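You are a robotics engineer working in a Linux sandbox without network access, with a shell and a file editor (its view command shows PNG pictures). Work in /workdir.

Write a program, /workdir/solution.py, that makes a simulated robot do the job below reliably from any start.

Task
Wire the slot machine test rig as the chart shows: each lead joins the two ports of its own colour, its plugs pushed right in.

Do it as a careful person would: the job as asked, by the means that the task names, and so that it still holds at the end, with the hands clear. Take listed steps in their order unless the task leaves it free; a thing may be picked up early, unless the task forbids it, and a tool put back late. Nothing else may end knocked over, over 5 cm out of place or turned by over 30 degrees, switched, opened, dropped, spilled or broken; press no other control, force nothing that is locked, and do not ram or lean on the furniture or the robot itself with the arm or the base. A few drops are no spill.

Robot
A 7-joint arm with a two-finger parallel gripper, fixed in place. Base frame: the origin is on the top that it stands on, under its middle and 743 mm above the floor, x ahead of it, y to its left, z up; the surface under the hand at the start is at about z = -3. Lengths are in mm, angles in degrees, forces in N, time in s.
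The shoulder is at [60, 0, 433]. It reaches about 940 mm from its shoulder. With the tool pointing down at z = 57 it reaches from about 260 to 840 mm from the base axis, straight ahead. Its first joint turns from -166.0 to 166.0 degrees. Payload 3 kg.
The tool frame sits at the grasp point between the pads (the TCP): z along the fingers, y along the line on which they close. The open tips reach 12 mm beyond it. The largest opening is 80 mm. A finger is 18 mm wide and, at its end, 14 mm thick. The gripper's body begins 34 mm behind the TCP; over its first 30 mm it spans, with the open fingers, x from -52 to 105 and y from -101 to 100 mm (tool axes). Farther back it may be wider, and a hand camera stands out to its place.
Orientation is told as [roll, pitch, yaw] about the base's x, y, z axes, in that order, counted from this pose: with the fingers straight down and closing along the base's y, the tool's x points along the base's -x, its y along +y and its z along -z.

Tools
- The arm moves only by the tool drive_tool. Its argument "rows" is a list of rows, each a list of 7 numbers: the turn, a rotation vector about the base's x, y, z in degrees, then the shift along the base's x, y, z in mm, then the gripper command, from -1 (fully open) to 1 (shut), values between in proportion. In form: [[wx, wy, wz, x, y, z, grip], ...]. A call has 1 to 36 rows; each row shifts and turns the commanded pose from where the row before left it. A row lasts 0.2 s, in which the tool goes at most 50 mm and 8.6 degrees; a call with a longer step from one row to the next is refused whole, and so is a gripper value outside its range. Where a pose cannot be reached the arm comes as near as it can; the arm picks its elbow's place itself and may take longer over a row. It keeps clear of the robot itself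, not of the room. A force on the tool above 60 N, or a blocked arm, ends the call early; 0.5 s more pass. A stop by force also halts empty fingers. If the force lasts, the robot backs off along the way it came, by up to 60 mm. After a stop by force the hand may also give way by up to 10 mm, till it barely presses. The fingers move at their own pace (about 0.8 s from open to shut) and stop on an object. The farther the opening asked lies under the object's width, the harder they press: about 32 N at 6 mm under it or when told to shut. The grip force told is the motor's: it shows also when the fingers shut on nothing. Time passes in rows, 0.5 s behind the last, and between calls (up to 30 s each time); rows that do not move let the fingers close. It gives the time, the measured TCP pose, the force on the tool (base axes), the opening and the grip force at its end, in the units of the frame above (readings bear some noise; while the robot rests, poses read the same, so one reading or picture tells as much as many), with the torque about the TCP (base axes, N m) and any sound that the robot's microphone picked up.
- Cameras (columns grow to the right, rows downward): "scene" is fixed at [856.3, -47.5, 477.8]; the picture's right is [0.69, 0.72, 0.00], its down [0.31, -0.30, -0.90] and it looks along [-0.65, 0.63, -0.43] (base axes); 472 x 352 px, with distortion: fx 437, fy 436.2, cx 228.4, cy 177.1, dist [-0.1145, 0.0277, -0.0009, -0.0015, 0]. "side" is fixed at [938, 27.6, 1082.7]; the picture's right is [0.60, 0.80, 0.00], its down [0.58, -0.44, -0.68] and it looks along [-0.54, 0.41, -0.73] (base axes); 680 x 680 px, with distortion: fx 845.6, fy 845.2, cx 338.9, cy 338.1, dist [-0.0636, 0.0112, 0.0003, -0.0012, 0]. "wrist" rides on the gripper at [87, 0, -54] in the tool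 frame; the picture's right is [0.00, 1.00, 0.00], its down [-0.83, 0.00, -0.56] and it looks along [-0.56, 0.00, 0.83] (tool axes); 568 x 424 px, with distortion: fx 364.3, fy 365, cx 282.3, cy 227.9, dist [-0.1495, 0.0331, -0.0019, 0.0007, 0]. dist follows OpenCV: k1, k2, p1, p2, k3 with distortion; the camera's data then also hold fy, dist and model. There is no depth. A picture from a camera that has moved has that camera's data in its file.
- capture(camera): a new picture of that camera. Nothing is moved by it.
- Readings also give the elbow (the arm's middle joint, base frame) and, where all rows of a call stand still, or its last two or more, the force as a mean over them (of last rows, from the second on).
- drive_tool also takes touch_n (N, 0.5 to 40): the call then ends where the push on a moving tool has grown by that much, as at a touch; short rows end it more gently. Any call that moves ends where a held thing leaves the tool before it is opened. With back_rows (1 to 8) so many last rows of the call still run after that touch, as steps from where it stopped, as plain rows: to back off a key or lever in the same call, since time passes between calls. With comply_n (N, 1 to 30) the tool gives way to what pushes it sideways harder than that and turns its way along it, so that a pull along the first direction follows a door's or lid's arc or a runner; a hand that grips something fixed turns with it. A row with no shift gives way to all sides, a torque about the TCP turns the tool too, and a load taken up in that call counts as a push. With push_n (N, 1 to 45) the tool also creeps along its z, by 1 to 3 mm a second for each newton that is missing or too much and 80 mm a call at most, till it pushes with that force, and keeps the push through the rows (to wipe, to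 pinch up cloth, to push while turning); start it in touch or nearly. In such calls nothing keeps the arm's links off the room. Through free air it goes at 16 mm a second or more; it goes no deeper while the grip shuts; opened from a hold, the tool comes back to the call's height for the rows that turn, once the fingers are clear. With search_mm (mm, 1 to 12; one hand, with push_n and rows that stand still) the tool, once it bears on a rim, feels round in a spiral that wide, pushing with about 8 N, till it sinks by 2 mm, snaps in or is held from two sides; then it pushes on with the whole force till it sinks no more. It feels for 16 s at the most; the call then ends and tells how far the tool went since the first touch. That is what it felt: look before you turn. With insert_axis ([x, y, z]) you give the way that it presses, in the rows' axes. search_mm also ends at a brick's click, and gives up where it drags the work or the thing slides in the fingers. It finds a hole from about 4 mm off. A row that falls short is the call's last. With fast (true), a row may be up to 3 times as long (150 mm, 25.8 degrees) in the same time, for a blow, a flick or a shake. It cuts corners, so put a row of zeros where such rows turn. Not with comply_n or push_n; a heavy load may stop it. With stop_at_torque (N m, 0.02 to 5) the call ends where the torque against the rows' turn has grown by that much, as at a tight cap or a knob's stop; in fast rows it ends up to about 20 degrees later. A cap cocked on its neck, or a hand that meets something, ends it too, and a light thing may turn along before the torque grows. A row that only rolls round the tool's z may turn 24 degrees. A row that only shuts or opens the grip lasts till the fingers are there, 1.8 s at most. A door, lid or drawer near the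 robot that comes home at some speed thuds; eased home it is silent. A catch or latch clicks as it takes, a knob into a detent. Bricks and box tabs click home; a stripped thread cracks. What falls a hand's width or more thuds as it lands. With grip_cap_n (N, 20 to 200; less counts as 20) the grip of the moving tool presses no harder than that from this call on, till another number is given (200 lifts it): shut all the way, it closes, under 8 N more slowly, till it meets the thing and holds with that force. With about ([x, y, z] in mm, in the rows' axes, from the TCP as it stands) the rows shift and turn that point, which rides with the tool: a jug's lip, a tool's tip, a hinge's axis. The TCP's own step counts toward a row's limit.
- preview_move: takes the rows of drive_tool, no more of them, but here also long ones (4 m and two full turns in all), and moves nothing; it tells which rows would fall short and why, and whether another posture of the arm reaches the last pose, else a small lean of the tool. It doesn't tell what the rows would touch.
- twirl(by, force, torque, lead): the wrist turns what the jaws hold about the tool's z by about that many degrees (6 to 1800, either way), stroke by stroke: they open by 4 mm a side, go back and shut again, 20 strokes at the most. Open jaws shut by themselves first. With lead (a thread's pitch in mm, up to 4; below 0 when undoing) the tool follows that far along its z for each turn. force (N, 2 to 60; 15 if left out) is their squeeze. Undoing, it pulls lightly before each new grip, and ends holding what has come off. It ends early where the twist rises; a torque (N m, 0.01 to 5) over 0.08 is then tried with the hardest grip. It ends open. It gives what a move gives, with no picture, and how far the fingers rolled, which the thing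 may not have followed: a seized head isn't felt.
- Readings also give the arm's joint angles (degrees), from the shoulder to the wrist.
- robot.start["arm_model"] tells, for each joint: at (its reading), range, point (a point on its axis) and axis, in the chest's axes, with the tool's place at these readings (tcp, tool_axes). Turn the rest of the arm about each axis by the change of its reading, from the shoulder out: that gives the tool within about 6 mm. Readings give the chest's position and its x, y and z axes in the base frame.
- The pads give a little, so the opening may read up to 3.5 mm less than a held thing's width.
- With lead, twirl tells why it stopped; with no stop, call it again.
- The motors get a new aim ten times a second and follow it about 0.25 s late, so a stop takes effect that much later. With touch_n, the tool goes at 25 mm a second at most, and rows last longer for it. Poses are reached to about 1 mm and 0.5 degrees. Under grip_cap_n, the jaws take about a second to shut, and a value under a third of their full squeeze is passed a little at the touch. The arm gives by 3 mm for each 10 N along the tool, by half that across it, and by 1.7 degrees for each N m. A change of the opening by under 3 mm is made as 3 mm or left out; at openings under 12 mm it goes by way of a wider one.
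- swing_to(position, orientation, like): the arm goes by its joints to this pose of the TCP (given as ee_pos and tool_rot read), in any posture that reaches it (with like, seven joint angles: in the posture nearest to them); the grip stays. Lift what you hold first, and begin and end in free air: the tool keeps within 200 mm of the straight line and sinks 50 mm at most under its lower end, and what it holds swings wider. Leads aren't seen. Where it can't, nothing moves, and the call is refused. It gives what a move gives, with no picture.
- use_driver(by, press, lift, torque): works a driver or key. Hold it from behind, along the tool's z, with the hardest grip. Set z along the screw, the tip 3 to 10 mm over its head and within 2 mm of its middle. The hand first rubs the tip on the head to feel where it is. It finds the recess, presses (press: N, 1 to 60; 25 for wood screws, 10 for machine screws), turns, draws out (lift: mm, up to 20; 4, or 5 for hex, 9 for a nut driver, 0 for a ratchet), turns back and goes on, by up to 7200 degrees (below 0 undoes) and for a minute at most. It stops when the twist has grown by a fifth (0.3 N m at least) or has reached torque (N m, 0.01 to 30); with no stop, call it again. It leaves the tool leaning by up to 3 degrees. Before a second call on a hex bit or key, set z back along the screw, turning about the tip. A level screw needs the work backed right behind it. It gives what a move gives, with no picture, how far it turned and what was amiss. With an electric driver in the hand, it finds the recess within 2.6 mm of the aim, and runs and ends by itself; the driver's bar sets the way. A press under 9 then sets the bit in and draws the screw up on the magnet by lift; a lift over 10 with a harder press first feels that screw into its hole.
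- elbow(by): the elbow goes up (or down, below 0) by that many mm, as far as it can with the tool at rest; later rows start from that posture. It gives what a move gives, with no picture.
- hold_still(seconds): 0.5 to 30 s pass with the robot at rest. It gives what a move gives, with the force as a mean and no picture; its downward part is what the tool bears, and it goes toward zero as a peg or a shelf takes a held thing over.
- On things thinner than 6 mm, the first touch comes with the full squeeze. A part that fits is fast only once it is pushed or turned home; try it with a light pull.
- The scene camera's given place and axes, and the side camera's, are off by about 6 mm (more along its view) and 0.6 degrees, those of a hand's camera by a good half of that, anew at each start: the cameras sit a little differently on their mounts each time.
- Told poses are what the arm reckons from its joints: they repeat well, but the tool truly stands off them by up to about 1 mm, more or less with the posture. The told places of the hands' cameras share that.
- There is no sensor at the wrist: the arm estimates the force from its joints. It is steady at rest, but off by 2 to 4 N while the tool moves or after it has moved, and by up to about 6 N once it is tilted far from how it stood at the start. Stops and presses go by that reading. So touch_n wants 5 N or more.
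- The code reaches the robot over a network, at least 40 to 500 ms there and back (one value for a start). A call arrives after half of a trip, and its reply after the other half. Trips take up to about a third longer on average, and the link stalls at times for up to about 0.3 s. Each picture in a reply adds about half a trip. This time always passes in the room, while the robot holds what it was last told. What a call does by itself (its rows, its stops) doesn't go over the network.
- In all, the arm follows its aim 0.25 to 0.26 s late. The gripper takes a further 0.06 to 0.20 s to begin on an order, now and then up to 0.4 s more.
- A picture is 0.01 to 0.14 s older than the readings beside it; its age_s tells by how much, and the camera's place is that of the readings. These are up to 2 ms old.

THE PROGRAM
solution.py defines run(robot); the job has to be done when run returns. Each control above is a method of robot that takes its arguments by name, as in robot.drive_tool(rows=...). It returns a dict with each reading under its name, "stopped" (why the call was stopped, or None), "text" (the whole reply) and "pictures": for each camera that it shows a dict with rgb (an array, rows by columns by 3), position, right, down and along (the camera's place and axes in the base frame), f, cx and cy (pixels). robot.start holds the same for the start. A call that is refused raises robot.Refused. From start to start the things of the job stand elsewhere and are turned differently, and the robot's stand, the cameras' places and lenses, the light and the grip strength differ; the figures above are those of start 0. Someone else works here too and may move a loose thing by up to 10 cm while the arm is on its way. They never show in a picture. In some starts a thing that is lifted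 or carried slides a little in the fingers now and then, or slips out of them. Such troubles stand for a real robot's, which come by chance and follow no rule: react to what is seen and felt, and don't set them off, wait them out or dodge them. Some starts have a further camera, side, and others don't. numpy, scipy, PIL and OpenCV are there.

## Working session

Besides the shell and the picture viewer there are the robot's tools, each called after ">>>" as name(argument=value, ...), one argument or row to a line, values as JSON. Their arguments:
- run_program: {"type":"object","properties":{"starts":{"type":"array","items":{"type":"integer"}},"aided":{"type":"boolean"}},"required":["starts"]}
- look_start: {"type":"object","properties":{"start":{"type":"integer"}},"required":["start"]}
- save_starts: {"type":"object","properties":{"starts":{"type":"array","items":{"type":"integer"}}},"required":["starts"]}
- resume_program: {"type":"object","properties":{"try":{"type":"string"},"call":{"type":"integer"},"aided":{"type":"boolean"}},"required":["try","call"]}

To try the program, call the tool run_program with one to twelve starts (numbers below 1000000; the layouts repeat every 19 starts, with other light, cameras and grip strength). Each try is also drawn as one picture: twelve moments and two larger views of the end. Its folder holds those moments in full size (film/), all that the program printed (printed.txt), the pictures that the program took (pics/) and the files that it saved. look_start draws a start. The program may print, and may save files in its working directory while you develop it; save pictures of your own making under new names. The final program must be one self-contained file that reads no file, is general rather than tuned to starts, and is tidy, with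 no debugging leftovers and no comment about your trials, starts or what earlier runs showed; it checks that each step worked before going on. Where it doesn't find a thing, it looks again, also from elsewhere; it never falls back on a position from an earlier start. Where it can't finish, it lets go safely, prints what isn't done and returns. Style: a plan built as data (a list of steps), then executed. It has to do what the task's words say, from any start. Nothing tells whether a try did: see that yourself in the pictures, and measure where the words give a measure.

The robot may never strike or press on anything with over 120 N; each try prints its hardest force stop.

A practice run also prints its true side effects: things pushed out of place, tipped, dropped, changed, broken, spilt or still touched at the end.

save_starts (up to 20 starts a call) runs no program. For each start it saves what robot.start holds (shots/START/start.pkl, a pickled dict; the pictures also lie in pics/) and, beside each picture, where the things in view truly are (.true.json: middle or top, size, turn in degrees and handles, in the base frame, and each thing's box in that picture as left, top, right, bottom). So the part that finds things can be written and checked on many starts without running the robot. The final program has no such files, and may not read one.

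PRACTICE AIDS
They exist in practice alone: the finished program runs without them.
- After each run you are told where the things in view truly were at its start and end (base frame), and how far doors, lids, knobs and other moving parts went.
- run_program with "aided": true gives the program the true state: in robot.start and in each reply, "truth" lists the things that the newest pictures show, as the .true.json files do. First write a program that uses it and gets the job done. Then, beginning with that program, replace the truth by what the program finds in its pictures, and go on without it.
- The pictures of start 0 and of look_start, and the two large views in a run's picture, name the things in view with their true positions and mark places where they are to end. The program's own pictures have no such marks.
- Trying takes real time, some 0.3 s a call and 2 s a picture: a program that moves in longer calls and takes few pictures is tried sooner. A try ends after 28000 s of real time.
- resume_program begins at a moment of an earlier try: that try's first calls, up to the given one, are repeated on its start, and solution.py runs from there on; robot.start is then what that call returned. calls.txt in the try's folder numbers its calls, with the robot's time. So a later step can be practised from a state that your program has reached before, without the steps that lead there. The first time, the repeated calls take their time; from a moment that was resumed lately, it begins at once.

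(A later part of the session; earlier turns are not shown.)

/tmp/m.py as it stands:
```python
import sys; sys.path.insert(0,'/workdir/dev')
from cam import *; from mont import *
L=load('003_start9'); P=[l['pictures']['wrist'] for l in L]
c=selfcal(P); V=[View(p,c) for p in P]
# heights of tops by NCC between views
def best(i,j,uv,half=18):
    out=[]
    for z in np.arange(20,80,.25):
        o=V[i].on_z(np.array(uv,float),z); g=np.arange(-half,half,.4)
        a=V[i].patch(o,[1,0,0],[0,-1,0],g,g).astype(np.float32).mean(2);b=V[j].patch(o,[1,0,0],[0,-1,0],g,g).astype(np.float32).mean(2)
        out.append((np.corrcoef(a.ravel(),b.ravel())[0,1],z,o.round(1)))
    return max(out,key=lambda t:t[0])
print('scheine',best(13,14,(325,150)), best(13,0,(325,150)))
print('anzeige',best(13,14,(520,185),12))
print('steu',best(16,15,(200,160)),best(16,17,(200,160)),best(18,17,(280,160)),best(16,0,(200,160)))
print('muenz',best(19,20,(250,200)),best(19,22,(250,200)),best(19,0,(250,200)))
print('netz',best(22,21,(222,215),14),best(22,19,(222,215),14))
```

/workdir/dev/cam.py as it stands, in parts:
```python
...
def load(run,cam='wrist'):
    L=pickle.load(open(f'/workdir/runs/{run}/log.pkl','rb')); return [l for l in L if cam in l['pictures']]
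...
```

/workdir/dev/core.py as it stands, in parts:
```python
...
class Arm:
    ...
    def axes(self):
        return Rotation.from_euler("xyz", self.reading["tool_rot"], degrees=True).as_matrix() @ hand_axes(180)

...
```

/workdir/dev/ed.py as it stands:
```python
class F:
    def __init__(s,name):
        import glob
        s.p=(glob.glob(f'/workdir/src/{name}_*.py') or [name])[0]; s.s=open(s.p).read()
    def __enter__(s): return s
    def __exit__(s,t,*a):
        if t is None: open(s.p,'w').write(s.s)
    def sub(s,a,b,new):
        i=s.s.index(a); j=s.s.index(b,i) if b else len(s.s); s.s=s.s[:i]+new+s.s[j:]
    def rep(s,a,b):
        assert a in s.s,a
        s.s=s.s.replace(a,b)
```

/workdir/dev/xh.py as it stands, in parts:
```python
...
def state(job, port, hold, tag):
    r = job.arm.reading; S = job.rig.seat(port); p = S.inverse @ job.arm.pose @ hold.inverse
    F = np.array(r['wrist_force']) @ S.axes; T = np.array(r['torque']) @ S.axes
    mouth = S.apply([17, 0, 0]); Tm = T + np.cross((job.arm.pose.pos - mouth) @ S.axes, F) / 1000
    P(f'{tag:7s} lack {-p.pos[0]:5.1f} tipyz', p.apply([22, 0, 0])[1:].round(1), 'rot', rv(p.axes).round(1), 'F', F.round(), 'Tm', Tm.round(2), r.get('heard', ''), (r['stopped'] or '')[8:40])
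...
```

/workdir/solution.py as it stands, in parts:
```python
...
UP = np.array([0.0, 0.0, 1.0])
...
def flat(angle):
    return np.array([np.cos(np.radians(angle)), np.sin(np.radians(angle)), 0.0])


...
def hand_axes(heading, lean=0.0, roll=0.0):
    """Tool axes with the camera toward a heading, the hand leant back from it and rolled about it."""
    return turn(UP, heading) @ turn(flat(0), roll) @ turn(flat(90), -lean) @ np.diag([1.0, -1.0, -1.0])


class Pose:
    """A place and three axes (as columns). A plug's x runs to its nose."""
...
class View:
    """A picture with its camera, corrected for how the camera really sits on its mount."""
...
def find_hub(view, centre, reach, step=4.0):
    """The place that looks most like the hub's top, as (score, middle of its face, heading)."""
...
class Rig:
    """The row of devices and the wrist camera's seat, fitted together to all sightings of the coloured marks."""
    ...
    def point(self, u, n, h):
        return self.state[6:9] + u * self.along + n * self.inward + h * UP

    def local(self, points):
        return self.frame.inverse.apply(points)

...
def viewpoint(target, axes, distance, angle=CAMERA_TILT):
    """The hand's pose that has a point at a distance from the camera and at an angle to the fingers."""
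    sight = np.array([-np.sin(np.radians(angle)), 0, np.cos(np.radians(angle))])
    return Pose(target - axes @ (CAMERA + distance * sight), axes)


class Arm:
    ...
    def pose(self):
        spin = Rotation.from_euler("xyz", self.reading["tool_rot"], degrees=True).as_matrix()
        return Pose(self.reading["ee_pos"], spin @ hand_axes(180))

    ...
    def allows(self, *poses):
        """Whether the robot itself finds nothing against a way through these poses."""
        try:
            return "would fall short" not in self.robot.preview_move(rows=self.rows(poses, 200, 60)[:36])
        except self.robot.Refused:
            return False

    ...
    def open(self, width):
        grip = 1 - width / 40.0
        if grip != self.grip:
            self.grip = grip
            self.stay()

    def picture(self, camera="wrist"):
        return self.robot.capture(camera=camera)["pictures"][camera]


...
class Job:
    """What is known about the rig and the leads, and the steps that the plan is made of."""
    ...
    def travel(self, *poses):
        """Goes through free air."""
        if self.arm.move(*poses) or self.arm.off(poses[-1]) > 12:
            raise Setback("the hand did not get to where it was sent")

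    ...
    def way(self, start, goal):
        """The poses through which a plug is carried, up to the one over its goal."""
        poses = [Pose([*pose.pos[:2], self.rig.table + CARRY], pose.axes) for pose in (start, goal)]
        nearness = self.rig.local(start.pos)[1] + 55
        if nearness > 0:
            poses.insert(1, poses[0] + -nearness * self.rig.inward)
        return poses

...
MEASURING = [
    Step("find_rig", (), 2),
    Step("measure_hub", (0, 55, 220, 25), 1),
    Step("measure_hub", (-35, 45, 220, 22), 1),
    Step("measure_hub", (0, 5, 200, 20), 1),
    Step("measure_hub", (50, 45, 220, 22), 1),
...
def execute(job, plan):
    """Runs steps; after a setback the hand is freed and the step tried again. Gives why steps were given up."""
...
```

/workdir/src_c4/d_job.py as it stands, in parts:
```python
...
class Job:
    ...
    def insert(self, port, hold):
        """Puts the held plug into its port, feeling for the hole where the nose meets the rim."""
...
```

```bash
cd /workdir && cat > /tmp/fh2.py <<'E'
import sys, pickle, json, glob
sys.path.insert(0,'/workdir')
import solution as S, numpy as np
for s in sys.argv[1:]:
    st=pickle.load(open(f'/workdir/shots/{s}/start.pkl','rb'))
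    v=S.View(st['pictures']['side']); aim=v.eye-v.axes[2]*v.eye[2]/v.axes[2,2]
    sc,fr,h=S.find_hub(v,aim,300)
    rig=S.Rig(fr,h)
    out=[]
    for name in ('scene','side'):
        v=S.View(st['pictures'][name]); aim=v.eye-v.axes[2]*v.eye[2]/v.axes[2,2]
        out.append(f"{name} aim {np.round(rig.local(aim)[:2])} eye {np.round(rig.local(v.eye))}")
    print(s, 'hand', np.round(rig.local(st['ee_pos'])), 'base', np.round(rig.local([0,0,0])[:2]),' | '.join(out))
E
for k in $(seq 0 18); do echo $k; echo $((950000+k)); done | xargs -P 2 -n 4 python3 /tmp/fh2.py | sort -n | cut -c1-200; cat build.sh
```

```text
0 hand [ -72. -105.  259.] base [-431.  221.] scene aim [164. -65.] eye [-685. -599.  478.] | side aim [148. -70.] eye [-631. -696. 1083.]
1 hand [  5. 223. 288.] base [-480.  210.] scene aim [ -6. -89.] eye [-223. -199. 1002.] | side aim [ 60. -46.] eye [-866. -523.  905.]
2 hand [-331. -305.  272.] base [-508.  201.] scene aim [ -28. -110.] eye [ 204. -271. 1000.] | side aim [-48. -74.] eye [-643.  -80.  787.]
3 hand [ -48. -105.  272.] base [-453.  218.] scene aim [368.  57.] eye [-698. -614.  324.] | side aim [152. -86.] eye [-345. -543.  869.]
4 hand [-318. -224.  354.] base [-480.  214.] scene aim [  93. -121.] eye [-715. -483.  506.] | side aim [ -20. -150.] eye [-919.  -13.  963.]
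5 hand [  1. 273. 335.] base [-494.  188.] scene aim [-55. -88.] eye [  88. -316. 1020.] | side aim [ 52. -54.] eye [-643. -452. 1136.]
6 hand [-84.  21. 254.] base [347. 220.] scene aim [250.  36.] eye [-742. -425.  362.] | side aim [ 44. -78.] eye [-692. -378. 1105.]
7 hand [ 44. 114. 325.] base [-385.  220.] scene aim [  15. -126.] eye [ 147. -404.  991.] | side aim [152. -46.] eye [-542. -650.  612.]
8 hand [-352. -276.  322.] base [-443.  217.] scene aim [453. 116.] eye [-740. -555.  319.] | side aim [   4. -178.] eye [-628.  118.  713.]
9 hand [-156. -167.  286.] base [-469.  214.] scene aim [260.  89.] eye [-723. -515.  334.] | side aim [-104.  -62.] eye [ 301. -512.  885.]
10 hand [ -44. -146.  329.] base [-490.   45.] scene aim [113. 192.] eye [-130. -725.  475.] | side aim [144.  30.] eye [-884. -309.  859.]
11 hand [-149. -130.  281.] base [-445.  220.] scene aim [197. -52.] eye [-671. -598.  373.] | side aim [-28. -70.] eye [ 473. -363.  848.]
12 hand [285. -79. 260.] base [   1. -437.] scene aim [-76. 194.] eye [ 667. -329.  366.] | side aim [ 60. 246.] eye [ 112. -548.  678.]
13 hand [  7. 191. 253.] base [-478.  186.] scene aim [328. 113.] eye [-536. -670.  362.] | side aim [ 92. -86.] eye [-629. -638.  993.]
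14 hand [ 13. -63. 255.] base [-438.  209.] scene aim [146. -44.] eye [-605. -668.  450.] | side aim [ 152. -106.] eye [-1328.  -606.   938.]
15 hand [ 74. -16. 250.] base [-426.  236.] scene aim [  52. -129.] eye [ -79. -189. 1057.] | side aim [ 100. -106.] eye [-560. -572.  673.]
16 hand [-233. -175.  282.] base [-463.  207.] scene aim [-113.  -92.] eye [ 413. -446.  825.] | side aim [ -16. -162.] eye [-651.   96.  688.]
17 hand [-81. -67. 338.] base [-478.  231.] scene aim [226.   1.] eye [-729. -511.  410.] | side aim [-24. -58.] eye [ 459. -398.  850.]
18 hand [ 47.  27. 311.] base [-463.  238.] scene aim [273.  60.] eye [-738. -584.  365.] | side aim [140.  -6.] eye [-684. -871. 1470.]
950000 hand [-195. -185.  267.] base [-427.  241.] scene aim [241.   4.] eye [-689. -528.  368.] | side aim [ -28. -110.] eye [449. 240. 837.]
950001 hand [-57.  97. 323.] base [-477.  200.] scene aim [   7. -104.] eye [ -65. -292. 1012.] | side aim [ 24. -78.] eye [-804. -531.  972.]
950002 hand [-333. -261.  257.] base [-515.  209.] scene aim [150. -29.] eye [-732. -542.  361.] | side aim [-80. -66.] eye [ 379. -434.  860.]
950003 hand [  2. 284. 310.] base [-461.  221.] scene aim [262.  42.] eye [-586. -654.  443.] | side aim [164. -38.] eye [-869. -982. 1202.]
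950004 hand [ 17. 192. 325.] base [-466.  236.] scene aim [  52. -123.] eye [ 194. -252. 1002.] | side aim [  96. -106.] eye [-614. -442.  666.]
950005 hand [-346. -222.  347.] base [-480.  221.] scene aim [ -81. -112.] eye [ 125. -305. 1002.] | side aim [ 40. -46.] eye [-657.   -3.  717.]
950006 hand [-68. -54. 293.] base [344. 229.] scene aim [ 23. -78.] eye [-135. -414. 1328.] | side aim [ 88. -42.] eye [-1105.  -719.  1130.]
950007 hand [ -5.  14. 358.] base [-388.  236.] scene aim [ -18. -125.] eye [ -64. -186. 1053.] | side aim [112. -70.] eye [-674. -765.  968.]
950008 hand [-141. -165.  281.] base [-435.  221.] scene aim [  -7. -124.] eye [ 316. -276.  968.] | side aim [ -72. -146.] eye [-514.  190.  785.]
950009 hand [-93. -18. 291.] base [-466.  209.] scene aim [ -40. -123.] eye [-208. -478. 1316.] | side aim [-128.   54.] eye [ 492. -970.  890.]
950010 hand [-188. -134.  317.] base [-452.  243.] scene aim [101. -57.] eye [-751. -550.  439.] | side aim [-72. -66.] eye [ 332. -501.  876.]
950011 hand [-30. -11. 288.] base [-450.  232.] scene aim [191. -45.] eye [-680. -580.  373.] | side aim [-56. -46.] eye [ 431. -435.  836.]
950012 hand [-294. -211.  321.] base [-475.  240.] scene aim [139. -65.] eye [-706. -506.  392.] | side aim [-48. -66.] eye [ 390. -452.  840.]
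950013 hand [-311. -219.  353.] base [-484.  189.] scene aim [541. 163.] eye [-713. -479.  303.] | side aim [-76. -70.] eye [ 470. -322.  850.]
950014 hand [  4.  44. 343.] base [-442.  212.] scene aim [252. 117.] eye [-558. -731.  416.] | side aim [-44. -70.] eye [ 479. -499.  787.]
950015 hand [-209. -106.  353.] base [-430.  239.] scene aim [242.  54.] eye [-667. -646.  367.] | side aim [-24. -50.] eye [ 406. -414.  889.]
950016 hand [-238. -114.  347.] base [-472.  219.] scene aim [319. -35.] eye [-832. -262.  318.] | side aim [-128.  -78.] eye [ 437. -391.  825.]
950017 hand [-316. -145.  339.] base [-479.  229.] scene aim [133. -59.] eye [-554. -536.  688.] | side aim [  52. -134.] eye [  95. -239. 1032.]
950018 hand [-192. -134.  358.] base [-470.  224.] scene aim [ -5. -65.] eye [  20. -599. 1331.] | side aim [128. -18.] eye [-419. -645.  779.]
#!/bin/sh
cd /workdir && cat src/[a-e]_*.py > final.py && if [ "$1" = final ]; then cp final.py solution.py; else cat final.py dev/trace.py > solution.py; fi && python3 -m py_compile solution.py
```

```bash
cd /workdir && PYTHONPATH=dev python3 - <<'E'
from ed import F
with F('d') as f:
    f.rep('''        """Finds the hub roughly in the fixed cameras and goes to see it; failing that, looks where they point.
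''','''        """Finds the hub roughly in the first pictures and goes to see it; failing that, looks where the cameras point.
''')
    f.rep('''        views = [View(pictures[name]) for name in ("scene", "side") if name in pictures]
        aims = [view.eye - view.axes[2] * view.eye[2] / view.axes[2, 2] for view in views]
        spots = [find_hub(view, aim, 600)[1] for view, aim in zip(views, aims)]
        for spot in spots + aims + [arm.pose.pos * [1, 1, 0]]:
''','''        views = [View(pictures[name]) for name in ("scene", "side", "wrist") if name in pictures]
        aims = [(view.eye + view.axes[2] * (100 - view.eye[2]) / view.axes[2, 2]) * [1, 1, 0] for view in views]
        hits = sorted((find_hub(view, aim, 550) for view, aim in zip(views, aims)), key=lambda hit: -hit[0])
        for spot in [front for score, front, _ in hits if score > 0.55] + aims:
''')
    f.rep('''            self.travel(*[Pose(base + 470 * flat(angle) + 330 * UP, arm.pose.axes) for angle in arc],
                        viewpoint(base + radius * flat(last), hand_axes(last + 180, 30), 430, 30))
            score, front, heading = find_hub(View(arm.picture()), spot, 350)
''','''            way = [Pose(base + 470 * flat(angle) + 330 * UP, arm.pose.axes) for angle in arc]
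            way.append(viewpoint(base + radius * flat(last), hand_axes(last + 180, 30), 430, 30))
            if not arm.allows(*way):
                continue
            self.travel(*way)
            score, front, heading = find_hub(View(arm.picture()), base + radius * flat(last), 400)
''')
E
./build.sh final && cat >> solution.py <<'E'

_fh = find_hub
_n = [0]
def find_hub(view, centre, reach, step=4.0):
    r = _fh(view, centre, reach, step)
    print("hub", round(r[0], 2), np.round(r[1][:2]), round(r[2]))
    return (0.0, *r[1:]) if reach > 500 else r

def run(robot):
    robot.start["pictures"].pop("side", None)
    job = Job(robot)
    print(execute(job, MEASURING[:1]), job.rig and np.round(job.rig.state[6:10]))
E
```

```text
(no output)
```

>>> run_program(
  starts=[190009,950013,950014,950006,950007,950016,950000,950003],
)

```text
start 190009: the program ran to its end; ended at 10 s after 7 calls; force stops 0; side effects: none; picture: runs/050_start190009/film.png
truly, at the start (base frame, mm): red lead middle [191.0, -471.0, -1.0]; red plug middle [341.0, -461.0, 6.0], turned -9.0 degrees; red plug middle [92.0, -298.0, 6.0], turned -6.0 degrees; yellow lead middle [209.0, -428.0, 1.0]; yellow plug middle [273.0, -407.0, 6.0], turned -20.0 degrees; yellow plug middle [221.0, -333.0, 6.0], turned -38.0 degrees; green lead middle [544.0, -494.0, 1.0]; green plug middle [510.0, -429.0, 6.0], turned -2.0 degrees; green plug middle [623.0, -435.0, 6.0], turned -63.0 degrees; blue lead middle [539.0, -529.0, 1.0]; blue plug middle [389.0, -397.0, 6.0], turned 18.0 degrees; blue plug middle [720.0, -488.0, 6.0], turned -27.0 degrees; wiring chart middle [407.0, -39.0, 131.0], turned -27.0 degrees
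truly, at the end (base frame, mm): red lead middle [191.0, -471.0, -1.0]; red plug middle [341.0, -461.0, 6.0], turned -9.0 degrees; red plug middle [92.0, -298.0, 6.0], turned -6.0 degrees; yellow lead middle [209.0, -428.0, 1.0]; yellow plug middle [273.0, -407.0, 6.0], turned -20.0 degrees; yellow plug middle [221.0, -333.0, 6.0], turned -38.0 degrees; green lead middle [544.0, -494.0, 1.0]; green plug middle [510.0, -429.0, 6.0], turned -2.0 degrees; green plug middle [623.0, -435.0, 6.0], turned -63.0 degrees; blue lead middle [539.0, -529.0, 1.0]; blue plug middle [389.0, -397.0, 6.0], turned 18.0 degrees; blue plug middle [720.0, -488.0, 6.0], turned -27.0 degrees; wiring chart middle [407.0, -39.0, 131.0], turned -27.0 degrees
hub 0.38 [ 352. -416.] 98
hub 0.81 [ 419. -312.] 438
hub 0.84 [ 414. -309.] 438
hub 0.84 [ 414. -308.] 438
{} [ 415. -305.   -4.  439.]

start 950013: the program ran to its end; ended at 14 s after 7 calls; force stops 0; side effects: none; picture: runs/050_start950013/film.png
truly, at the start (base frame, mm): red lead middle [448.0, 293.0, -3.0]; red plug middle [309.0, 390.0, 3.0], turned 107.0 degrees; red plug middle [385.0, 138.0, 3.0], turned 120.0 degrees; yellow lead middle [391.0, 298.0, -1.0]; yellow plug middle [317.0, 338.0, 3.0], turned 100.0 degrees; yellow plug middle [325.0, 268.0, 3.0], turned 71.0 degrees; green lead middle [416.0, 543.0, -1.0]; green plug middle [342.0, 528.0, 3.0], turned 43.0 degrees; green plug middle [378.0, 631.0, 3.0], turned 59.0 degrees; blue lead middle [473.0, 515.0, -3.0]; blue plug middle [304.0, 454.0, 3.0], turned 47.0 degrees; blue plug middle [481.0, 687.0, 3.0], turned 51.0 degrees
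truly, at the end (base frame, mm): red lead middle [448.0, 293.0, -3.0]; red plug middle [309.0, 390.0, 3.0], turned 107.0 degrees; red plug middle [385.0, 138.0, 3.0], turned 120.0 degrees; yellow lead middle [391.0, 298.0, -1.0]; yellow plug middle [317.0, 338.0, 3.0], turned 100.0 degrees; yellow plug middle [325.0, 268.0, 3.0], turned 71.0 degrees; green lead middle [416.0, 543.0, -1.0]; green plug middle [342.0, 528.0, 3.0], turned 43.0 degrees; green plug middle [378.0, 631.0, 3.0], turned 59.0 degrees; blue lead middle [473.0, 515.0, -3.0]; blue plug middle [304.0, 454.0, 3.0], turned 47.0 degrees; blue plug middle [481.0, 687.0, 3.0], turned 51.0 degrees; wiring chart middle [-34.0, 463.0, 128.0], turned 90.0 degrees
hub 0.63 [288. 412.] 170
hub 0.36 [ 614. -155.] 366
hub 0.69 [269. 439.] 170
hub 0.86 [271. 442.] 170
{} [270. 443.  -2. 171.]

start 950014: the program ran to its end; ended at 11 s after 7 calls; force stops 0; side effects: none; picture: runs/050_start950014/film.png
truly, at the start (base frame, mm): red lead middle [461.0, 210.0, -6.0]; red plug middle [389.0, 376.0, 3.0], turned 79.0 degrees; red plug middle [348.0, 63.0, 3.0], turned 92.0 degrees; yellow lead middle [383.0, 271.0, -2.0]; yellow plug middle [326.0, 303.0, 3.0], turned 132.0 degrees; yellow plug middle [319.0, 239.0, 3.0], turned 54.0 degrees; green lead middle [431.0, 631.0, 0.0]; green plug middle [406.0, 534.0, 3.0], turned 141.0 degrees; green plug middle [348.0, 644.0, 3.0], turned 123.0 degrees; blue lead middle [441.0, 525.0, -2.0]; blue plug middle [321.0, 413.0, 3.0], turned 36.0 degrees; blue plug middle [397.0, 723.0, 3.0], turned 34.0 degrees; wiring chart middle [16.0, 554.0, 128.0], turned 85.0 degrees
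truly, at the end (base frame, mm): red lead middle [461.0, 210.0, -6.0]; red plug middle [389.0, 376.0, 3.0], turned 79.0 degrees; red plug middle [348.0, 63.0, 3.0], turned 92.0 degrees; yellow lead middle [383.0, 271.0, -2.0]; yellow plug middle [326.0, 303.0, 3.0], turned 132.0 degrees; yellow plug middle [319.0, 239.0, 3.0], turned 54.0 degrees; green lead middle [431.0, 631.0, 0.0]; green plug middle [406.0, 534.0, 3.0], turned 141.0 degrees; green plug middle [348.0, 644.0, 3.0], turned 123.0 degrees; blue lead middle [441.0, 525.0, -2.0]; blue plug middle [321.0, 413.0, 3.0], turned 36.0 degrees; blue plug middle [397.0, 723.0, 3.0], turned 34.0 degrees; wiring chart middle [16.0, 554.0, 128.0], turned 85.0 degrees
hub 0.5 [279. 388.] 174
hub 0.65 [252. 419.] 174
hub 0.78 [255. 419.] 174
hub 0.85 [254. 420.] 174
{} [255. 421.   3. 175.]

start 950006: the program ran to its end; ended at 10 s after 7 calls; force stops 0; side effects: none; picture: runs/050_start950006/film.png
truly, at the start (base frame, mm): red lead middle [518.0, 480.0, -7.0]; red plug middle [333.0, 443.0, -2.0], turned 127.0 degrees; red plug middle [588.0, 355.0, -2.0], turned 129.0 degrees; yellow lead middle [500.0, 420.0, -6.0]; yellow plug middle [414.0, 414.0, -2.0], turned 143.0 degrees; yellow plug middle [495.0, 327.0, -2.0], turned 136.0 degrees; green lead middle [141.0, 398.0, -6.0]; green plug middle [233.0, 367.0, -2.0], turned -141.0 degrees; green plug middle [68.0, 313.0, -2.0], turned 143.0 degrees; blue lead middle [93.0, 462.0, -7.0]; blue plug middle [243.0, 420.0, -2.0], turned 146.0 degrees; blue plug middle [-52.0, 352.0, -2.0], turned -164.0 degrees; wiring chart middle [433.0, -33.0, 123.0], turned -167.0 degrees
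truly, at the end (base frame, mm): red lead middle [518.0, 480.0, -7.0]; red plug middle [333.0, 443.0, -2.0], turned 127.0 degrees; red plug middle [588.0, 355.0, -2.0], turned 129.0 degrees; yellow lead middle [500.0, 420.0, -6.0]; yellow plug middle [414.0, 414.0, -2.0], turned 143.0 degrees; yellow plug middle [495.0, 327.0, -2.0], turned 136.0 degrees; green lead middle [141.0, 398.0, -6.0]; green plug middle [233.0, 367.0, -2.0], turned -141.0 degrees; green plug middle [68.0, 313.0, -2.0], turned 143.0 degrees; blue lead middle [93.0, 462.0, -7.0]; blue plug middle [243.0, 420.0, -2.0], turned 146.0 degrees; blue plug middle [-52.0, 352.0, -2.0], turned -164.0 degrees; wiring chart middle [433.0, -33.0, 123.0], turned -167.0 degrees
hub 0.38 [603. 359.] 438
hub 0.51 [304. 273.] 278
hub 0.85 [302. 268.] 278
hub 0.83 [304. 265.] 278
{} [305. 263.  -8. 277.]

start 950007: the program ran to its end; ended at 11 s after 7 calls; force stops 0; side effects: none; picture: runs/050_start950007/film.png
truly, at the start (base frame, mm): red lead middle [280.0, -388.0, 0.0]; red plug middle [387.0, -281.0, 5.0], turned 30.0 degrees; red plug middle [81.0, -333.0, 5.0], turned 43.0 degrees; yellow lead middle [245.0, -369.0, 0.0]; yellow plug middle [303.0, -295.0, 5.0], turned -7.0 degrees; yellow plug middle [197.0, -305.0, 5.0], turned -9.0 degrees; green lead middle [616.0, -255.0, 0.0]; green plug middle [538.0, -243.0, 5.0], turned 32.0 degrees; green plug middle [593.0, -176.0, 5.0], turned 64.0 degrees; blue lead middle [609.0, -303.0, 0.0]; blue plug middle [485.0, -220.0, 5.0], turned -11.0 degrees; blue plug middle [747.0, -181.0, 5.0], turned -21.0 degrees; wiring chart middle [460.0, 128.0, 130.0], turned 13.0 degrees
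truly, at the end (base frame, mm): red lead middle [280.0, -388.0, 0.0]; red plug middle [387.0, -281.0, 5.0], turned 30.0 degrees; red plug middle [81.0, -333.0, 5.0], turned 43.0 degrees; yellow lead middle [245.0, -369.0, 0.0]; yellow plug middle [303.0, -295.0, 5.0], turned -7.0 degrees; yellow plug middle [197.0, -305.0, 5.0], turned -9.0 degrees; green lead middle [616.0, -255.0, 0.0]; green plug middle [538.0, -243.0, 5.0], turned 32.0 degrees; green plug middle [593.0, -176.0, 5.0], turned 64.0 degrees; blue lead middle [609.0, -303.0, 0.0]; blue plug middle [485.0, -220.0, 5.0], turned -11.0 degrees; blue plug middle [747.0, -181.0, 5.0], turned -21.0 degrees; wiring chart middle [460.0, 128.0, 130.0], turned 13.0 degrees
hub 0.39 [  72. -314.] 226
hub 0.55 [ 410. -181.] 98
hub 0.82 [ 410. -177.] 98
hub 0.8 [ 411. -176.] 98
{} [ 411. -177.    1.   97.]

start 950016: the program ran to its end; ended at 12 s after 7 calls; force stops 0; side effects: none; picture: runs/050_start950016/film.png
truly, at the start (base frame, mm): red lead middle [214.0, -481.0, -18.0]; red plug middle [409.0, -432.0, 1.0], turned -37.0 degrees; red plug middle [86.0, -371.0, 1.0], turned -21.0 degrees; yellow lead middle [253.0, -406.0, -3.0]; yellow plug middle [340.0, -397.0, 1.0], turned -48.0 degrees; yellow plug middle [274.0, -324.0, 1.0], turned -53.0 degrees; green lead middle [564.0, -422.0, -3.0]; green plug middle [511.0, -346.0, 1.0], turned -4.0 degrees; green plug middle [639.0, -364.0, 1.0], turned -17.0 degrees; blue lead middle [561.0, -378.0, 0.0]; blue plug middle [400.0, -291.0, 1.0], turned 5.0 degrees; blue plug middle [717.0, -299.0, 1.0], turned 10.0 degrees
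truly, at the end (base frame, mm): red lead middle [214.0, -481.0, -18.0]; red plug middle [409.0, -432.0, 1.0], turned -37.0 degrees; red plug middle [86.0, -371.0, 1.0], turned -21.0 degrees; yellow lead middle [253.0, -406.0, -3.0]; yellow plug middle [340.0, -397.0, 1.0], turned -48.0 degrees; yellow plug middle [274.0, -324.0, 1.0], turned -53.0 degrees; green lead middle [564.0, -422.0, -3.0]; green plug middle [511.0, -346.0, 1.0], turned -4.0 degrees; green plug middle [639.0, -364.0, 1.0], turned -17.0 degrees; blue lead middle [561.0, -378.0, 0.0]; blue plug middle [400.0, -291.0, 1.0], turned 5.0 degrees; blue plug middle [717.0, -299.0, 1.0], turned 10.0 degrees; wiring chart middle [468.0, 50.0, 127.0], turned -13.0 degrees
hub 0.79 [ 445. -256.] 90
hub 0.78 [ 429. -245.] 446
hub 0.82 [ 445. -239.] 446
hub 0.78 [ 454. -240.] 446
{} [ 454. -239.   -4.  448.]

start 950000: the program ran to its end; ended at 12 s after 7 calls; force stops 0; side effects: none; picture: runs/050_start950000/film.png
truly, at the start (base frame, mm): red lead middle [324.0, 369.0, -1.0]; red plug middle [188.0, 473.0, 4.0], turned 111.0 degrees; red plug middle [281.0, 183.0, 4.0], turned 130.0 degrees; yellow lead middle [323.0, 387.0, 2.0]; yellow plug middle [265.0, 459.0, 5.0], turned 79.0 degrees; yellow plug middle [253.0, 305.0, 4.0], turned 121.0 degrees; green lead middle [223.0, 617.0, 0.0]; green plug middle [146.0, 573.0, 4.0], turned 81.0 degrees; green plug middle [165.0, 654.0, 4.0], turned 116.0 degrees; blue lead middle [230.0, 681.0, -1.0]; blue plug middle [193.0, 532.0, 4.0], turned 96.0 degrees; blue plug middle [76.0, 807.0, 4.0], turned 76.0 degrees
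truly, at the end (base frame, mm): red lead middle [324.0, 369.0, -1.0]; red plug middle [188.0, 473.0, 4.0], turned 111.0 degrees; red plug middle [281.0, 183.0, 4.0], turned 130.0 degrees; yellow lead middle [323.0, 387.0, 2.0]; yellow plug middle [265.0, 459.0, 5.0], turned 79.0 degrees; yellow plug middle [253.0, 305.0, 4.0], turned 121.0 degrees; green lead middle [223.0, 617.0, 0.0]; green plug middle [146.0, 573.0, 4.0], turned 81.0 degrees; green plug middle [165.0, 654.0, 4.0], turned 116.0 degrees; blue lead middle [230.0, 681.0, -1.0]; blue plug middle [193.0, 532.0, 4.0], turned 96.0 degrees; blue plug middle [76.0, 807.0, 4.0], turned 76.0 degrees
hub 0.79 [100. 473.] 194
hub 0.33 [685. 137.] 94
hub 0.89 [132. 460.] 194
hub 0.89 [125. 460.] 194
{} [123. 460.  -4. 193.]

start 950003: the program ran to its end; ended at 14 s after 7 calls; force stops 0; side effects: none; picture: runs/050_start950003/film.png
truly, at the start (base frame, mm): red lead middle [224.0, -477.0, -1.0]; red plug middle [336.0, -378.0, 4.0], turned 16.0 degrees; red plug middle [76.0, -369.0, 4.0], turned 17.0 degrees; yellow lead middle [234.0, -439.0, 0.0]; yellow plug middle [292.0, -369.0, 4.0], turned 1.0 degrees; yellow plug middle [157.0, -375.0, 4.0], turned 19.0 degrees; green lead middle [515.0, -474.0, 0.0]; green plug middle [448.0, -410.0, 4.0], turned 8.0 degrees; green plug middle [583.0, -404.0, 4.0], turned -12.0 degrees; blue lead middle [508.0, -507.0, 0.0]; blue plug middle [386.0, -377.0, 4.0], turned -13.0 degrees; blue plug middle [651.0, -447.0, 4.0], turned 7.0 degrees; wiring chart middle [588.0, -37.0, 130.0], turned -2.0 degrees
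truly, at the end (base frame, mm): red lead middle [224.0, -477.0, -1.0]; red plug middle [336.0, -378.0, 4.0], turned 16.0 degrees; red plug middle [76.0, -369.0, 4.0], turned 17.0 degrees; yellow lead middle [234.0, -439.0, 0.0]; yellow plug middle [292.0, -369.0, 4.0], turned 1.0 degrees; yellow plug middle [157.0, -375.0, 4.0], turned 19.0 degrees; green lead middle [515.0, -474.0, 0.0]; green plug middle [448.0, -410.0, 4.0], turned 8.0 degrees; green plug middle [583.0, -404.0, 4.0], turned -12.0 degrees; blue lead middle [508.0, -507.0, 0.0]; blue plug middle [386.0, -377.0, 4.0], turned -13.0 degrees; blue plug middle [651.0, -447.0, 4.0], turned 7.0 degrees; wiring chart middle [588.0, -37.0, 130.0], turned -2.0 degrees
hub 0.66 [ 402. -301.] 438
hub 0.51 [671. -72.] 94
hub 0.81 [ 394. -307.] 438
hub 0.87 [ 395. -306.] 438
{} [ 396. -306.    2.  438.]
```

```bash
cd /workdir && ./build.sh && cat dev/trace.py | head -80
```

```text
import sys, pickle as _pk, time as _time, traceback as _tb
_say = open("say.txt", "w"); _depth = [0]; _J = [None]
def _fmt(x):
    j = _J[0]
    if isinstance(x, Pose):
        if j is not None and j.rig is not None and np.linalg.norm(x.pos) > 100:
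            l = j.rig.frame.inverse @ x
            return "P(%.1f %.1f %.1f h%.0f)" % (*l.pos, wrap(l.heading - 90))
        return "p(%.1f %.1f %.1f)" % tuple(x.pos)
    if isinstance(x, Grasp): return "G" + str(tuple(x))
    if isinstance(x, RearGrasp): return "R" + str(tuple(x))
    if isinstance(x, Plug): return x.colour + _fmt(x.pose)
    if isinstance(x, (list, tuple)):
        return "[" + " ".join(_fmt(y) for y in x[:8]) + "]"
    if isinstance(x, (float, np.floating)): return "%.2f" % x
    if isinstance(x, np.ndarray): return str(x.round(1)) if x.size < 8 else "arr"
    if isinstance(x, (Overview, View, dict)): return type(x).__name__
    return str(x)
def _note(*a): print("  " * _depth[0] + " ".join(map(str, a)), file=_say, flush=True)
class _Rec:
    def __init__(s, robot):
        s._r = robot; s.start = robot.start; s.Refused = robot.Refused; s.log = [("start", {}, robot.start)]; s.prev = 0; s.line = []
    def __getattr__(s, name):
        f = getattr(s._r, name)
        def call(**kw):
            r = f(**kw); s.log.append((name, kw, r)); j = _J[0]; n = len(s.log) - 1
            if name == "drive_tool":
                odd = {k: v for k, v in r.items() if k.startswith(("out of", "heard", "the tool went", "the fore", "the upper", "the hand"))}
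                if sys._getframe(2).f_code.co_name == "strain" and not r["stopped"]:
                    L = sys._getframe(3).f_locals; j.arm.reading = r
                    s.line.append("%.0f:%.1f%s" % (-np.array(r["wrist_force"]) @ j.rig.inward, j.lack(L["port"], L["hold"]), r["heard"] if "heard" in r else ""))
                elif j.rig is not None and (r["stopped"] or odd):
                    f_ = np.array(r["wrist_force"]) @ j.rig.frame.axes
                    _note("#%d t%.0f" % (n, r["clock"]), j.rig.local(r["ee_pos"]).round(1), "F", f_.round(0), "w", r["gripper_width"], {k: v for k, v in kw.items() if k not in ("rows", "insert_axis", "grip_cap_n")}, ("TOUCH" if "as much as was asked" in (r["stopped"] or "") else (r["stopped"] or "")[8:75]), odd or "")
            if name == "capture": s.lastpic = n
            if name == "preview_move" and "would fall short" in r: _note("#%d preview" % n, r["would fall short"][:90])
            if name == "capture": s.lastpic = n
            return r
        return call
def _rv(m): return Rotation.from_matrix(m).as_rotvec(degrees=True)
def _true(job, e):
    T = [t for t in job.robot.log[job.robot.lastpic][2].get("truth", []) if "plug" in t["name"]]
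    if not T: return ""
    t = min(T, key=lambda t: np.linalg.norm(t["centre"] - e.pos))
    return "true%s p%d y%d" % ((e.inverse.apply(t["centre"]) + [1.4, 0, 0]).round(1), 90 - t["tilt"], round(wrap(t["yaw"] + 90 - e.heading)))
def _wrap(cls, name):
    f = getattr(cls, name, None)
    if f is None: return
    def g(self, *a, **k):
        if cls is Job: _J[0] = self
        loud = name in ("find_rig", "pick", "lay", "recover", "connect", "withdraw", "tug", "make_room", "topple") or (name == "take" and sys._getframe(1).f_code.co_name != "pick")
        if loud: _note(name, *map(_fmt, a))
        _depth[0] += 1; pic = getattr(self.robot, "lastpic", 0)
        try: r = f(self, *a, **k)
        except Exception as e:
            if not hasattr(e, "told"): _note("!!", name, "#%d" % (len(self.robot.log) - 1), str(e)[:100], "w", self.arm.width, "s%.2f" % _fit[0])
            e.told = 1; raise
        finally: _depth[0] -= 1
        if name == "check_hold":
            d = a[1] @ r.inverse; rd = self.robot.log[self.robot.lastpic - 1][2]
            _note("hold #%d" % self.robot.lastpic, d.pos.round(1), "w", self.arm.width, "s%.2f" % _fit[0], *([_rv(d.axes).round(1), "w0", self.width, _true(self, self.arm.pose @ a[1].inverse)] if self.grasp.taper else []))
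        elif name == "overlook": _note("overlook #%d" % self.robot.lastpic, *[_fmt(p) for v in r.plugs.values() for p in v])
        elif name == "pull": _note("out", self.width, self.arm.width)
        elif name in ("push", "ease"): _note(name, *self.robot.line, "=", _fmt(r)); self.robot.line = []
        elif name == "pick": _note("ref x%.1f s%.2f" % (r.pos[0] - a[1].along, _fit[0]))
        elif name == "inspect":
            S = self.rig.seat(a[0])
            if pic != self.robot.lastpic: _note("inspect #%d" % self.robot.lastpic, "%.2f" % _fit[0], _fmt(S.inverse @ _fit[1]), *([] if a[0] in self.home else [_rv((S.inverse @ _fit[1]).axes).round(), r and "out", _true(self, S)]))
        elif name in ("plan_shift", "port_order"): _note("=", name, _fmt(r))
        return r
    setattr(cls, name, g)
for _n in "find_rig overlook locate plan_shift pick lay check_hold enter ease push pull inspect recover connect withdraw regrip take port_order tug make_room topple".split(): _wrap(Job, _n)
_fit = [0, None, None]; _fit_plug = fit_plug
def fit_plug(views, *a):
    r = _fit_plug(views, *a)
    if views[-1] is not _fit[2] or r[0] > _fit[0]: _fit[:] = [*r, views[-1]]
    return r
_run = run
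```

>>> run_program(
  starts=[190018,190013],
)

```text
start 190018: the program ran to its end; ended at 720 s after 467 calls; force stops 0; side effects: none; picture: runs/051_start190018/film.png
truly, at the start (base frame, mm): red lead middle [261.0, -409.0, -4.0]; red plug middle [397.0, -342.0, 1.0], turned 11.0 degrees; red plug middle [97.0, -287.0, 1.0], turned 35.0 degrees; yellow lead middle [341.0, -442.0, 0.0]; yellow plug middle [384.0, -376.0, 2.0], turned 11.0 degrees; yellow plug middle [289.0, -368.0, 1.0], turned 4.0 degrees; green lead middle [622.0, -414.0, -3.0]; green plug middle [524.0, -384.0, 1.0], turned 39.0 degrees; green plug middle [702.0, -331.0, 1.0], turned -30.0 degrees; blue lead middle [549.0, -464.0, -4.0]; blue plug middle [502.0, -326.0, 1.0], turned -52.0 degrees; blue plug middle [727.0, -444.0, 1.0], turned -50.0 degrees
truly, at the end (base frame, mm): red lead middle [257.0, -348.0, 5.0]; red plug middle [429.0, -278.0, 24.0], turned -5.0 degrees; red plug middle [109.0, -252.0, 24.0], turned -5.0 degrees; yellow lead middle [309.0, -333.0, 18.0]; yellow plug middle [381.0, -273.0, 24.0], turned -5.0 degrees; yellow plug middle [249.0, -262.0, 24.0], turned -4.0 degrees; green lead middle [586.0, -356.0, 18.0]; green plug middle [525.0, -285.0, 24.0], turned -5.0 degrees; green plug middle [658.0, -296.0, 24.0], turned -5.0 degrees; blue lead middle [634.0, -382.0, 6.0]; blue plug middle [477.0, -283.0, 24.0], turned -5.0 degrees; blue plug middle [797.0, -309.0, 24.0], turned -6.0 degrees; wiring chart middle [602.0, -5.0, 126.0], turned 6.0 degrees
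truly, parts that move: white pizza box inner wall turns from 90 (shut) to 0 (open) degrees: 0 at the start, 0 to 0 on the way, 0 at the end
All eight plugs are in.

start 190013: the program ran to its end; ended at 859 s after 653 calls; force stops 0; side effects: none; picture: runs/051_start190013/film.png
truly, at the start (base frame, mm): red lead middle [449.0, 291.0, -3.0]; red plug middle [308.0, 393.0, 3.0], turned 101.0 degrees; red plug middle [386.0, 137.0, 3.0], turned 120.0 degrees; yellow lead middle [391.0, 298.0, -1.0]; yellow plug middle [317.0, 337.0, 3.0], turned 99.0 degrees; yellow plug middle [326.0, 271.0, 3.0], turned 69.0 degrees; green lead middle [418.0, 543.0, -1.0]; green plug middle [344.0, 528.0, 3.0], turned 43.0 degrees; green plug middle [378.0, 631.0, 3.0], turned 60.0 degrees; blue lead middle [474.0, 514.0, -3.0]; blue plug middle [305.0, 449.0, 3.0], turned 47.0 degrees; blue plug middle [481.0, 687.0, 3.0], turned 50.0 degrees
truly, at the end (base frame, mm): red lead middle [339.0, 238.0, 5.0]; red plug middle [284.0, 414.0, 25.0], turned 80.0 degrees; red plug middle [232.0, 97.0, 24.0], turned 81.0 degrees; yellow lead middle [328.0, 290.0, 19.0]; yellow plug middle [274.0, 367.0, 26.0], turned 81.0 degrees; yellow plug middle [253.0, 236.0, 25.0], turned 81.0 degrees; green lead middle [374.0, 566.0, 20.0]; green plug middle [298.0, 509.0, 26.0], turned 81.0 degrees; green plug middle [319.0, 640.0, 26.0], turned 81.0 degrees; blue lead middle [405.0, 612.0, 7.0]; blue plug middle [292.0, 462.0, 26.0], turned 81.0 degrees; blue plug middle [344.0, 778.0, 26.0], turned 80.0 degrees; wiring chart middle [-33.0, 463.0, 128.0], turned 90.0 degrees
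truly, parts that move: white pizza box inner wall turns from 90 (shut) to 0 (open) degrees: 0 at the start, 0 to 0 on the way, 0 at the end
All eight plugs are in.
```

```bash
cd /workdir && ls runs/047_start190013/ runs/047_start190013/pics | head -20; ls runs/047_start190013/pics/*wrist.png | wc -l; head -30 runs/047_start190013/calls.txt | cut -c1-200; cat dev/m.py; cat runs/047_start190013/printed.txt
```

```text
runs/047_start190013/:
calls.txt
film
film.png
pics
printed.txt
solution.py

runs/047_start190013/pics:
000_scene.json
000_scene.png
000_side.json
000_side.png
000_wrist.json
000_wrist.png
003_wrist.json
003_wrist.png
008_wrist.json
008_wrist.png
011_wrist.json
150
1 7.1 s drive_tool
2 7.4 s capture
3 10.9 s drive_tool
4 11.2 s preview_move
5 12.5 s drive_tool
6 12.8 s capture
7 13.6 s preview_move
8 15.2 s drive_tool
9 15.4 s capture
10 16.0 s preview_move
11 18.2 s drive_tool
12 18.4 s capture
13 18.9 s preview_move
14 21.9 s drive_tool
15 22.2 s capture
16 22.6 s preview_move
17 26.0 s drive_tool
18 26.3 s capture
19 26.8 s preview_move
20 29.4 s drive_tool
21 29.7 s capture
22 30.2 s preview_move
23 31.8 s drive_tool
24 32.0 s capture
25 32.6 s preview_move
26 36.7 s drive_tool
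27 37.0 s capture
28 37.4 s preview_move
29 39.0 s drive_tool
30 39.3 s capture
import sys,cv2,numpy as np
ims=[cv2.resize(cv2.imread(p),(568,424)) for p in sys.argv[1:]]
c=min(len(ims),2 if len(ims)<5 else 3)
while len(ims)%c: ims.append(ims[0]*0)
cv2.imwrite('/tmp/a.png',np.vstack([np.hstack(ims[i:i+c]) for i in range(0,len(ims),c)]))
Not done: the blue plug at the unit; the plug cannot be reached
```

View /workdir/runs/047_start190013/film.png

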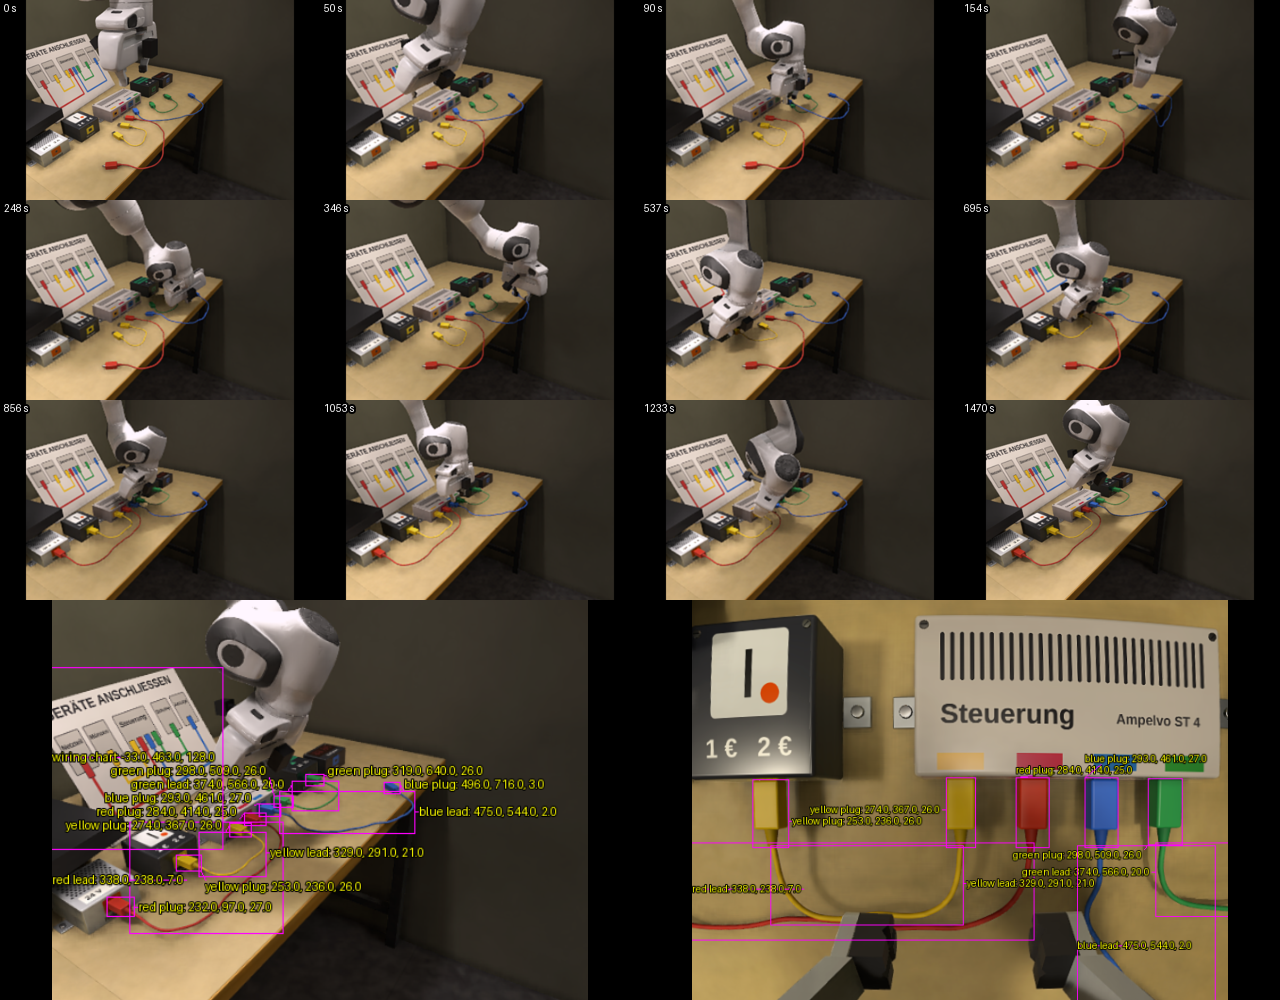

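```bash
cd /workdir && cat > dev/mm.py <<'E'
import sys,cv2,numpy as np,glob,os
run,a,b=sys.argv[1],int(sys.argv[2]),int(sys.argv[3])
fs=sorted([f for f in glob.glob(f'runs/{run}/pics/*_wrist.png') if a<=int(os.path.basename(f).split('_')[0])<=b],key=lambda f:int(os.path.basename(f).split('_')[0]))
st=int(sys.argv[4]) if len(sys.argv)>4 else 1
fs=fs[::st]
c=3 if len(fs)<=9 else 4 if len(fs)<=20 else 5
w=1600//c; h=w*424//568
ims=[]
for f in fs:
    im=cv2.resize(cv2.imread(f),(w,h),interpolation=cv2.INTER_AREA); cv2.putText(im,os.path.basename(f).split('_')[0],(4,20),0,0.7,(255,255,255),2); ims.append(im)
while len(ims)%c: ims.append(ims[0]*0)
cv2.imwrite('/tmp/a.png',np.vstack([np.hstack(ims[i:i+c]) for i in range(0,len(ims),c)])); print(len(fs))
E
awk '$2>55 && $2<420 {printf "%s:%d%s ", $1, $2, substr($4,1,1)}' runs/047_start190013/calls.txt; python3 dev/mm.py 047_start190013 38 200
```

```text
43:56p 44:58d 45:58c 46:59p 47:60d 48:63d 49:64c 50:68d 51:69d 52:70d 53:72d 54:73d 55:73c 56:79d 57:81d 58:83d 59:85d 60:86d 61:87d 62:90d 63:90p 64:93d 65:93c 66:94p 67:96d 68:96c 69:98p 70:99d 71:107d 72:108c 73:108p 74:108p 75:109p 76:109p 77:109p 78:109p 79:110p 80:110p 81:110p 82:110p 83:111p 84:111p 85:111p 86:111p 87:112p 88:112p 89:112p 90:112p 91:113p 92:113p 93:113p 94:113p 95:114p 96:114p 97:114p 98:114p 99:115p 100:115p 101:115p 102:116p 103:116p 104:116p 105:116p 106:117p 107:117p 108:117p 109:117p 110:118p 111:118p 112:118p 113:118p 114:119p 115:119p 116:119p 117:119p 118:120p 119:120p 120:120p 121:121p 122:121p 123:121p 124:121p 125:122p 126:122p 127:122p 128:122p 129:122p 130:123p 131:123p 132:124p 133:124p 134:124p 135:124p 136:125p 137:125p 138:125p 139:125p 140:126p 141:126p 142:126p 143:127p 144:127p 145:127p 146:127p 147:128p 148:128p 149:128p 150:129p 151:129p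 152:129p 153:129p 154:130p 155:130p 156:130p 157:130p 158:131p 159:131p 160:131p 161:131p 162:132p 163:132p 164:132p 165:133p 166:133p 167:133p 168:133p 169:134p 170:134p 171:134p 172:134p 173:135p 174:135p 175:135p 176:135p 177:136p 178:136p 179:136p 180:136p 181:137p 182:137p 183:137p 184:137p 185:138p 186:138p 187:138p 188:139p 189:139p 190:139p 191:139p 192:140p 193:140p 194:140p 195:140p 196:141p 197:141p 198:141p 199:141p 200:142p 201:142p 202:142p 203:142p 204:143p 205:143p 206:143p 207:144p 208:144p 209:144p 210:144p 211:144p 212:145p 213:145p 214:145p 215:146p 216:146p 217:154d 218:156d 219:156c 220:157p 221:159d 222:160c 223:161p 224:163d 225:163c 226:164p 227:168d 228:168c 229:171p 230:174d 231:174c 232:176p 233:178d 234:178c 235:182d 236:184d 237:185d 238:185c 239:193d 240:200d 241:202d 242:204d 243:206d 244:207d 245:208d 246:211d 247:211p 248:214d 249:214c 250:215p 251:216p 252:216p 253:216p 254:216p 255:217p 256:217p 257:218d 258:220d 259:220p 260:221d 261:221c 262:222p 263:224d 264:224c 265:225p 266:226d 267:229d 268:229c 269:234d 270:235d 271:236d 272:238d 273:239d 274:239c 275:241d 276:246d 277:248d 278:249d 279:250d 280:252d 281:255d 282:255p 283:258d 284:258c 285:259p 286:260d 287:261c 288:262p 289:262p 290:263p 291:263p 292:263p 293:263p 294:265d 295:269d 296:273d 297:274d 298:275d 299:277d 300:278d 301:279d 302:282d 303:282p 304:287d 305:287c 306:287p 307:289d 308:289c 309:290p 310:292d 311:292c 312:294p 313:294p 314:294p 315:294p 316:295p 317:295p 318:295p 319:297d 320:301d 321:305d 322:306d 323:307d 324:309d 325:310d 326:311d 327:314d 328:314p 329:318d 330:319c 331:319p 332:321d 333:321c 334:322p 335:324d 336:324c 337:326p 338:326p 339:326p 340:326p 341:327p 342:328d 343:332d 344:336d 345:338d 346:339d 347:340d 348:341d 349:343d 350:346d 351:346p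 352:350d 353:350c 354:351p 355:352d 356:352c 357:353p 358:355d 359:356c 360:357p 361:357p 362:358p 363:358p 364:358p 365:360d 366:363d 367:367d 368:369d 369:370d 370:371d 371:372d 372:373d 373:376d 374:377p 375:381d 376:381c 377:382p 378:384d 379:384c 380:385p 381:387d 382:387c 383:389p 384:389p 385:389p 386:389p 387:390p 388:390p 389:390p 390:391p 391:392d 392:396d 393:400d 394:401d 395:402d 396:403d 397:405d 398:406d 399:409d 400:410p 401:414d 402:414c 403:415p 404:416d 405:416c 406:417p 407:419d 408:419c 10
```

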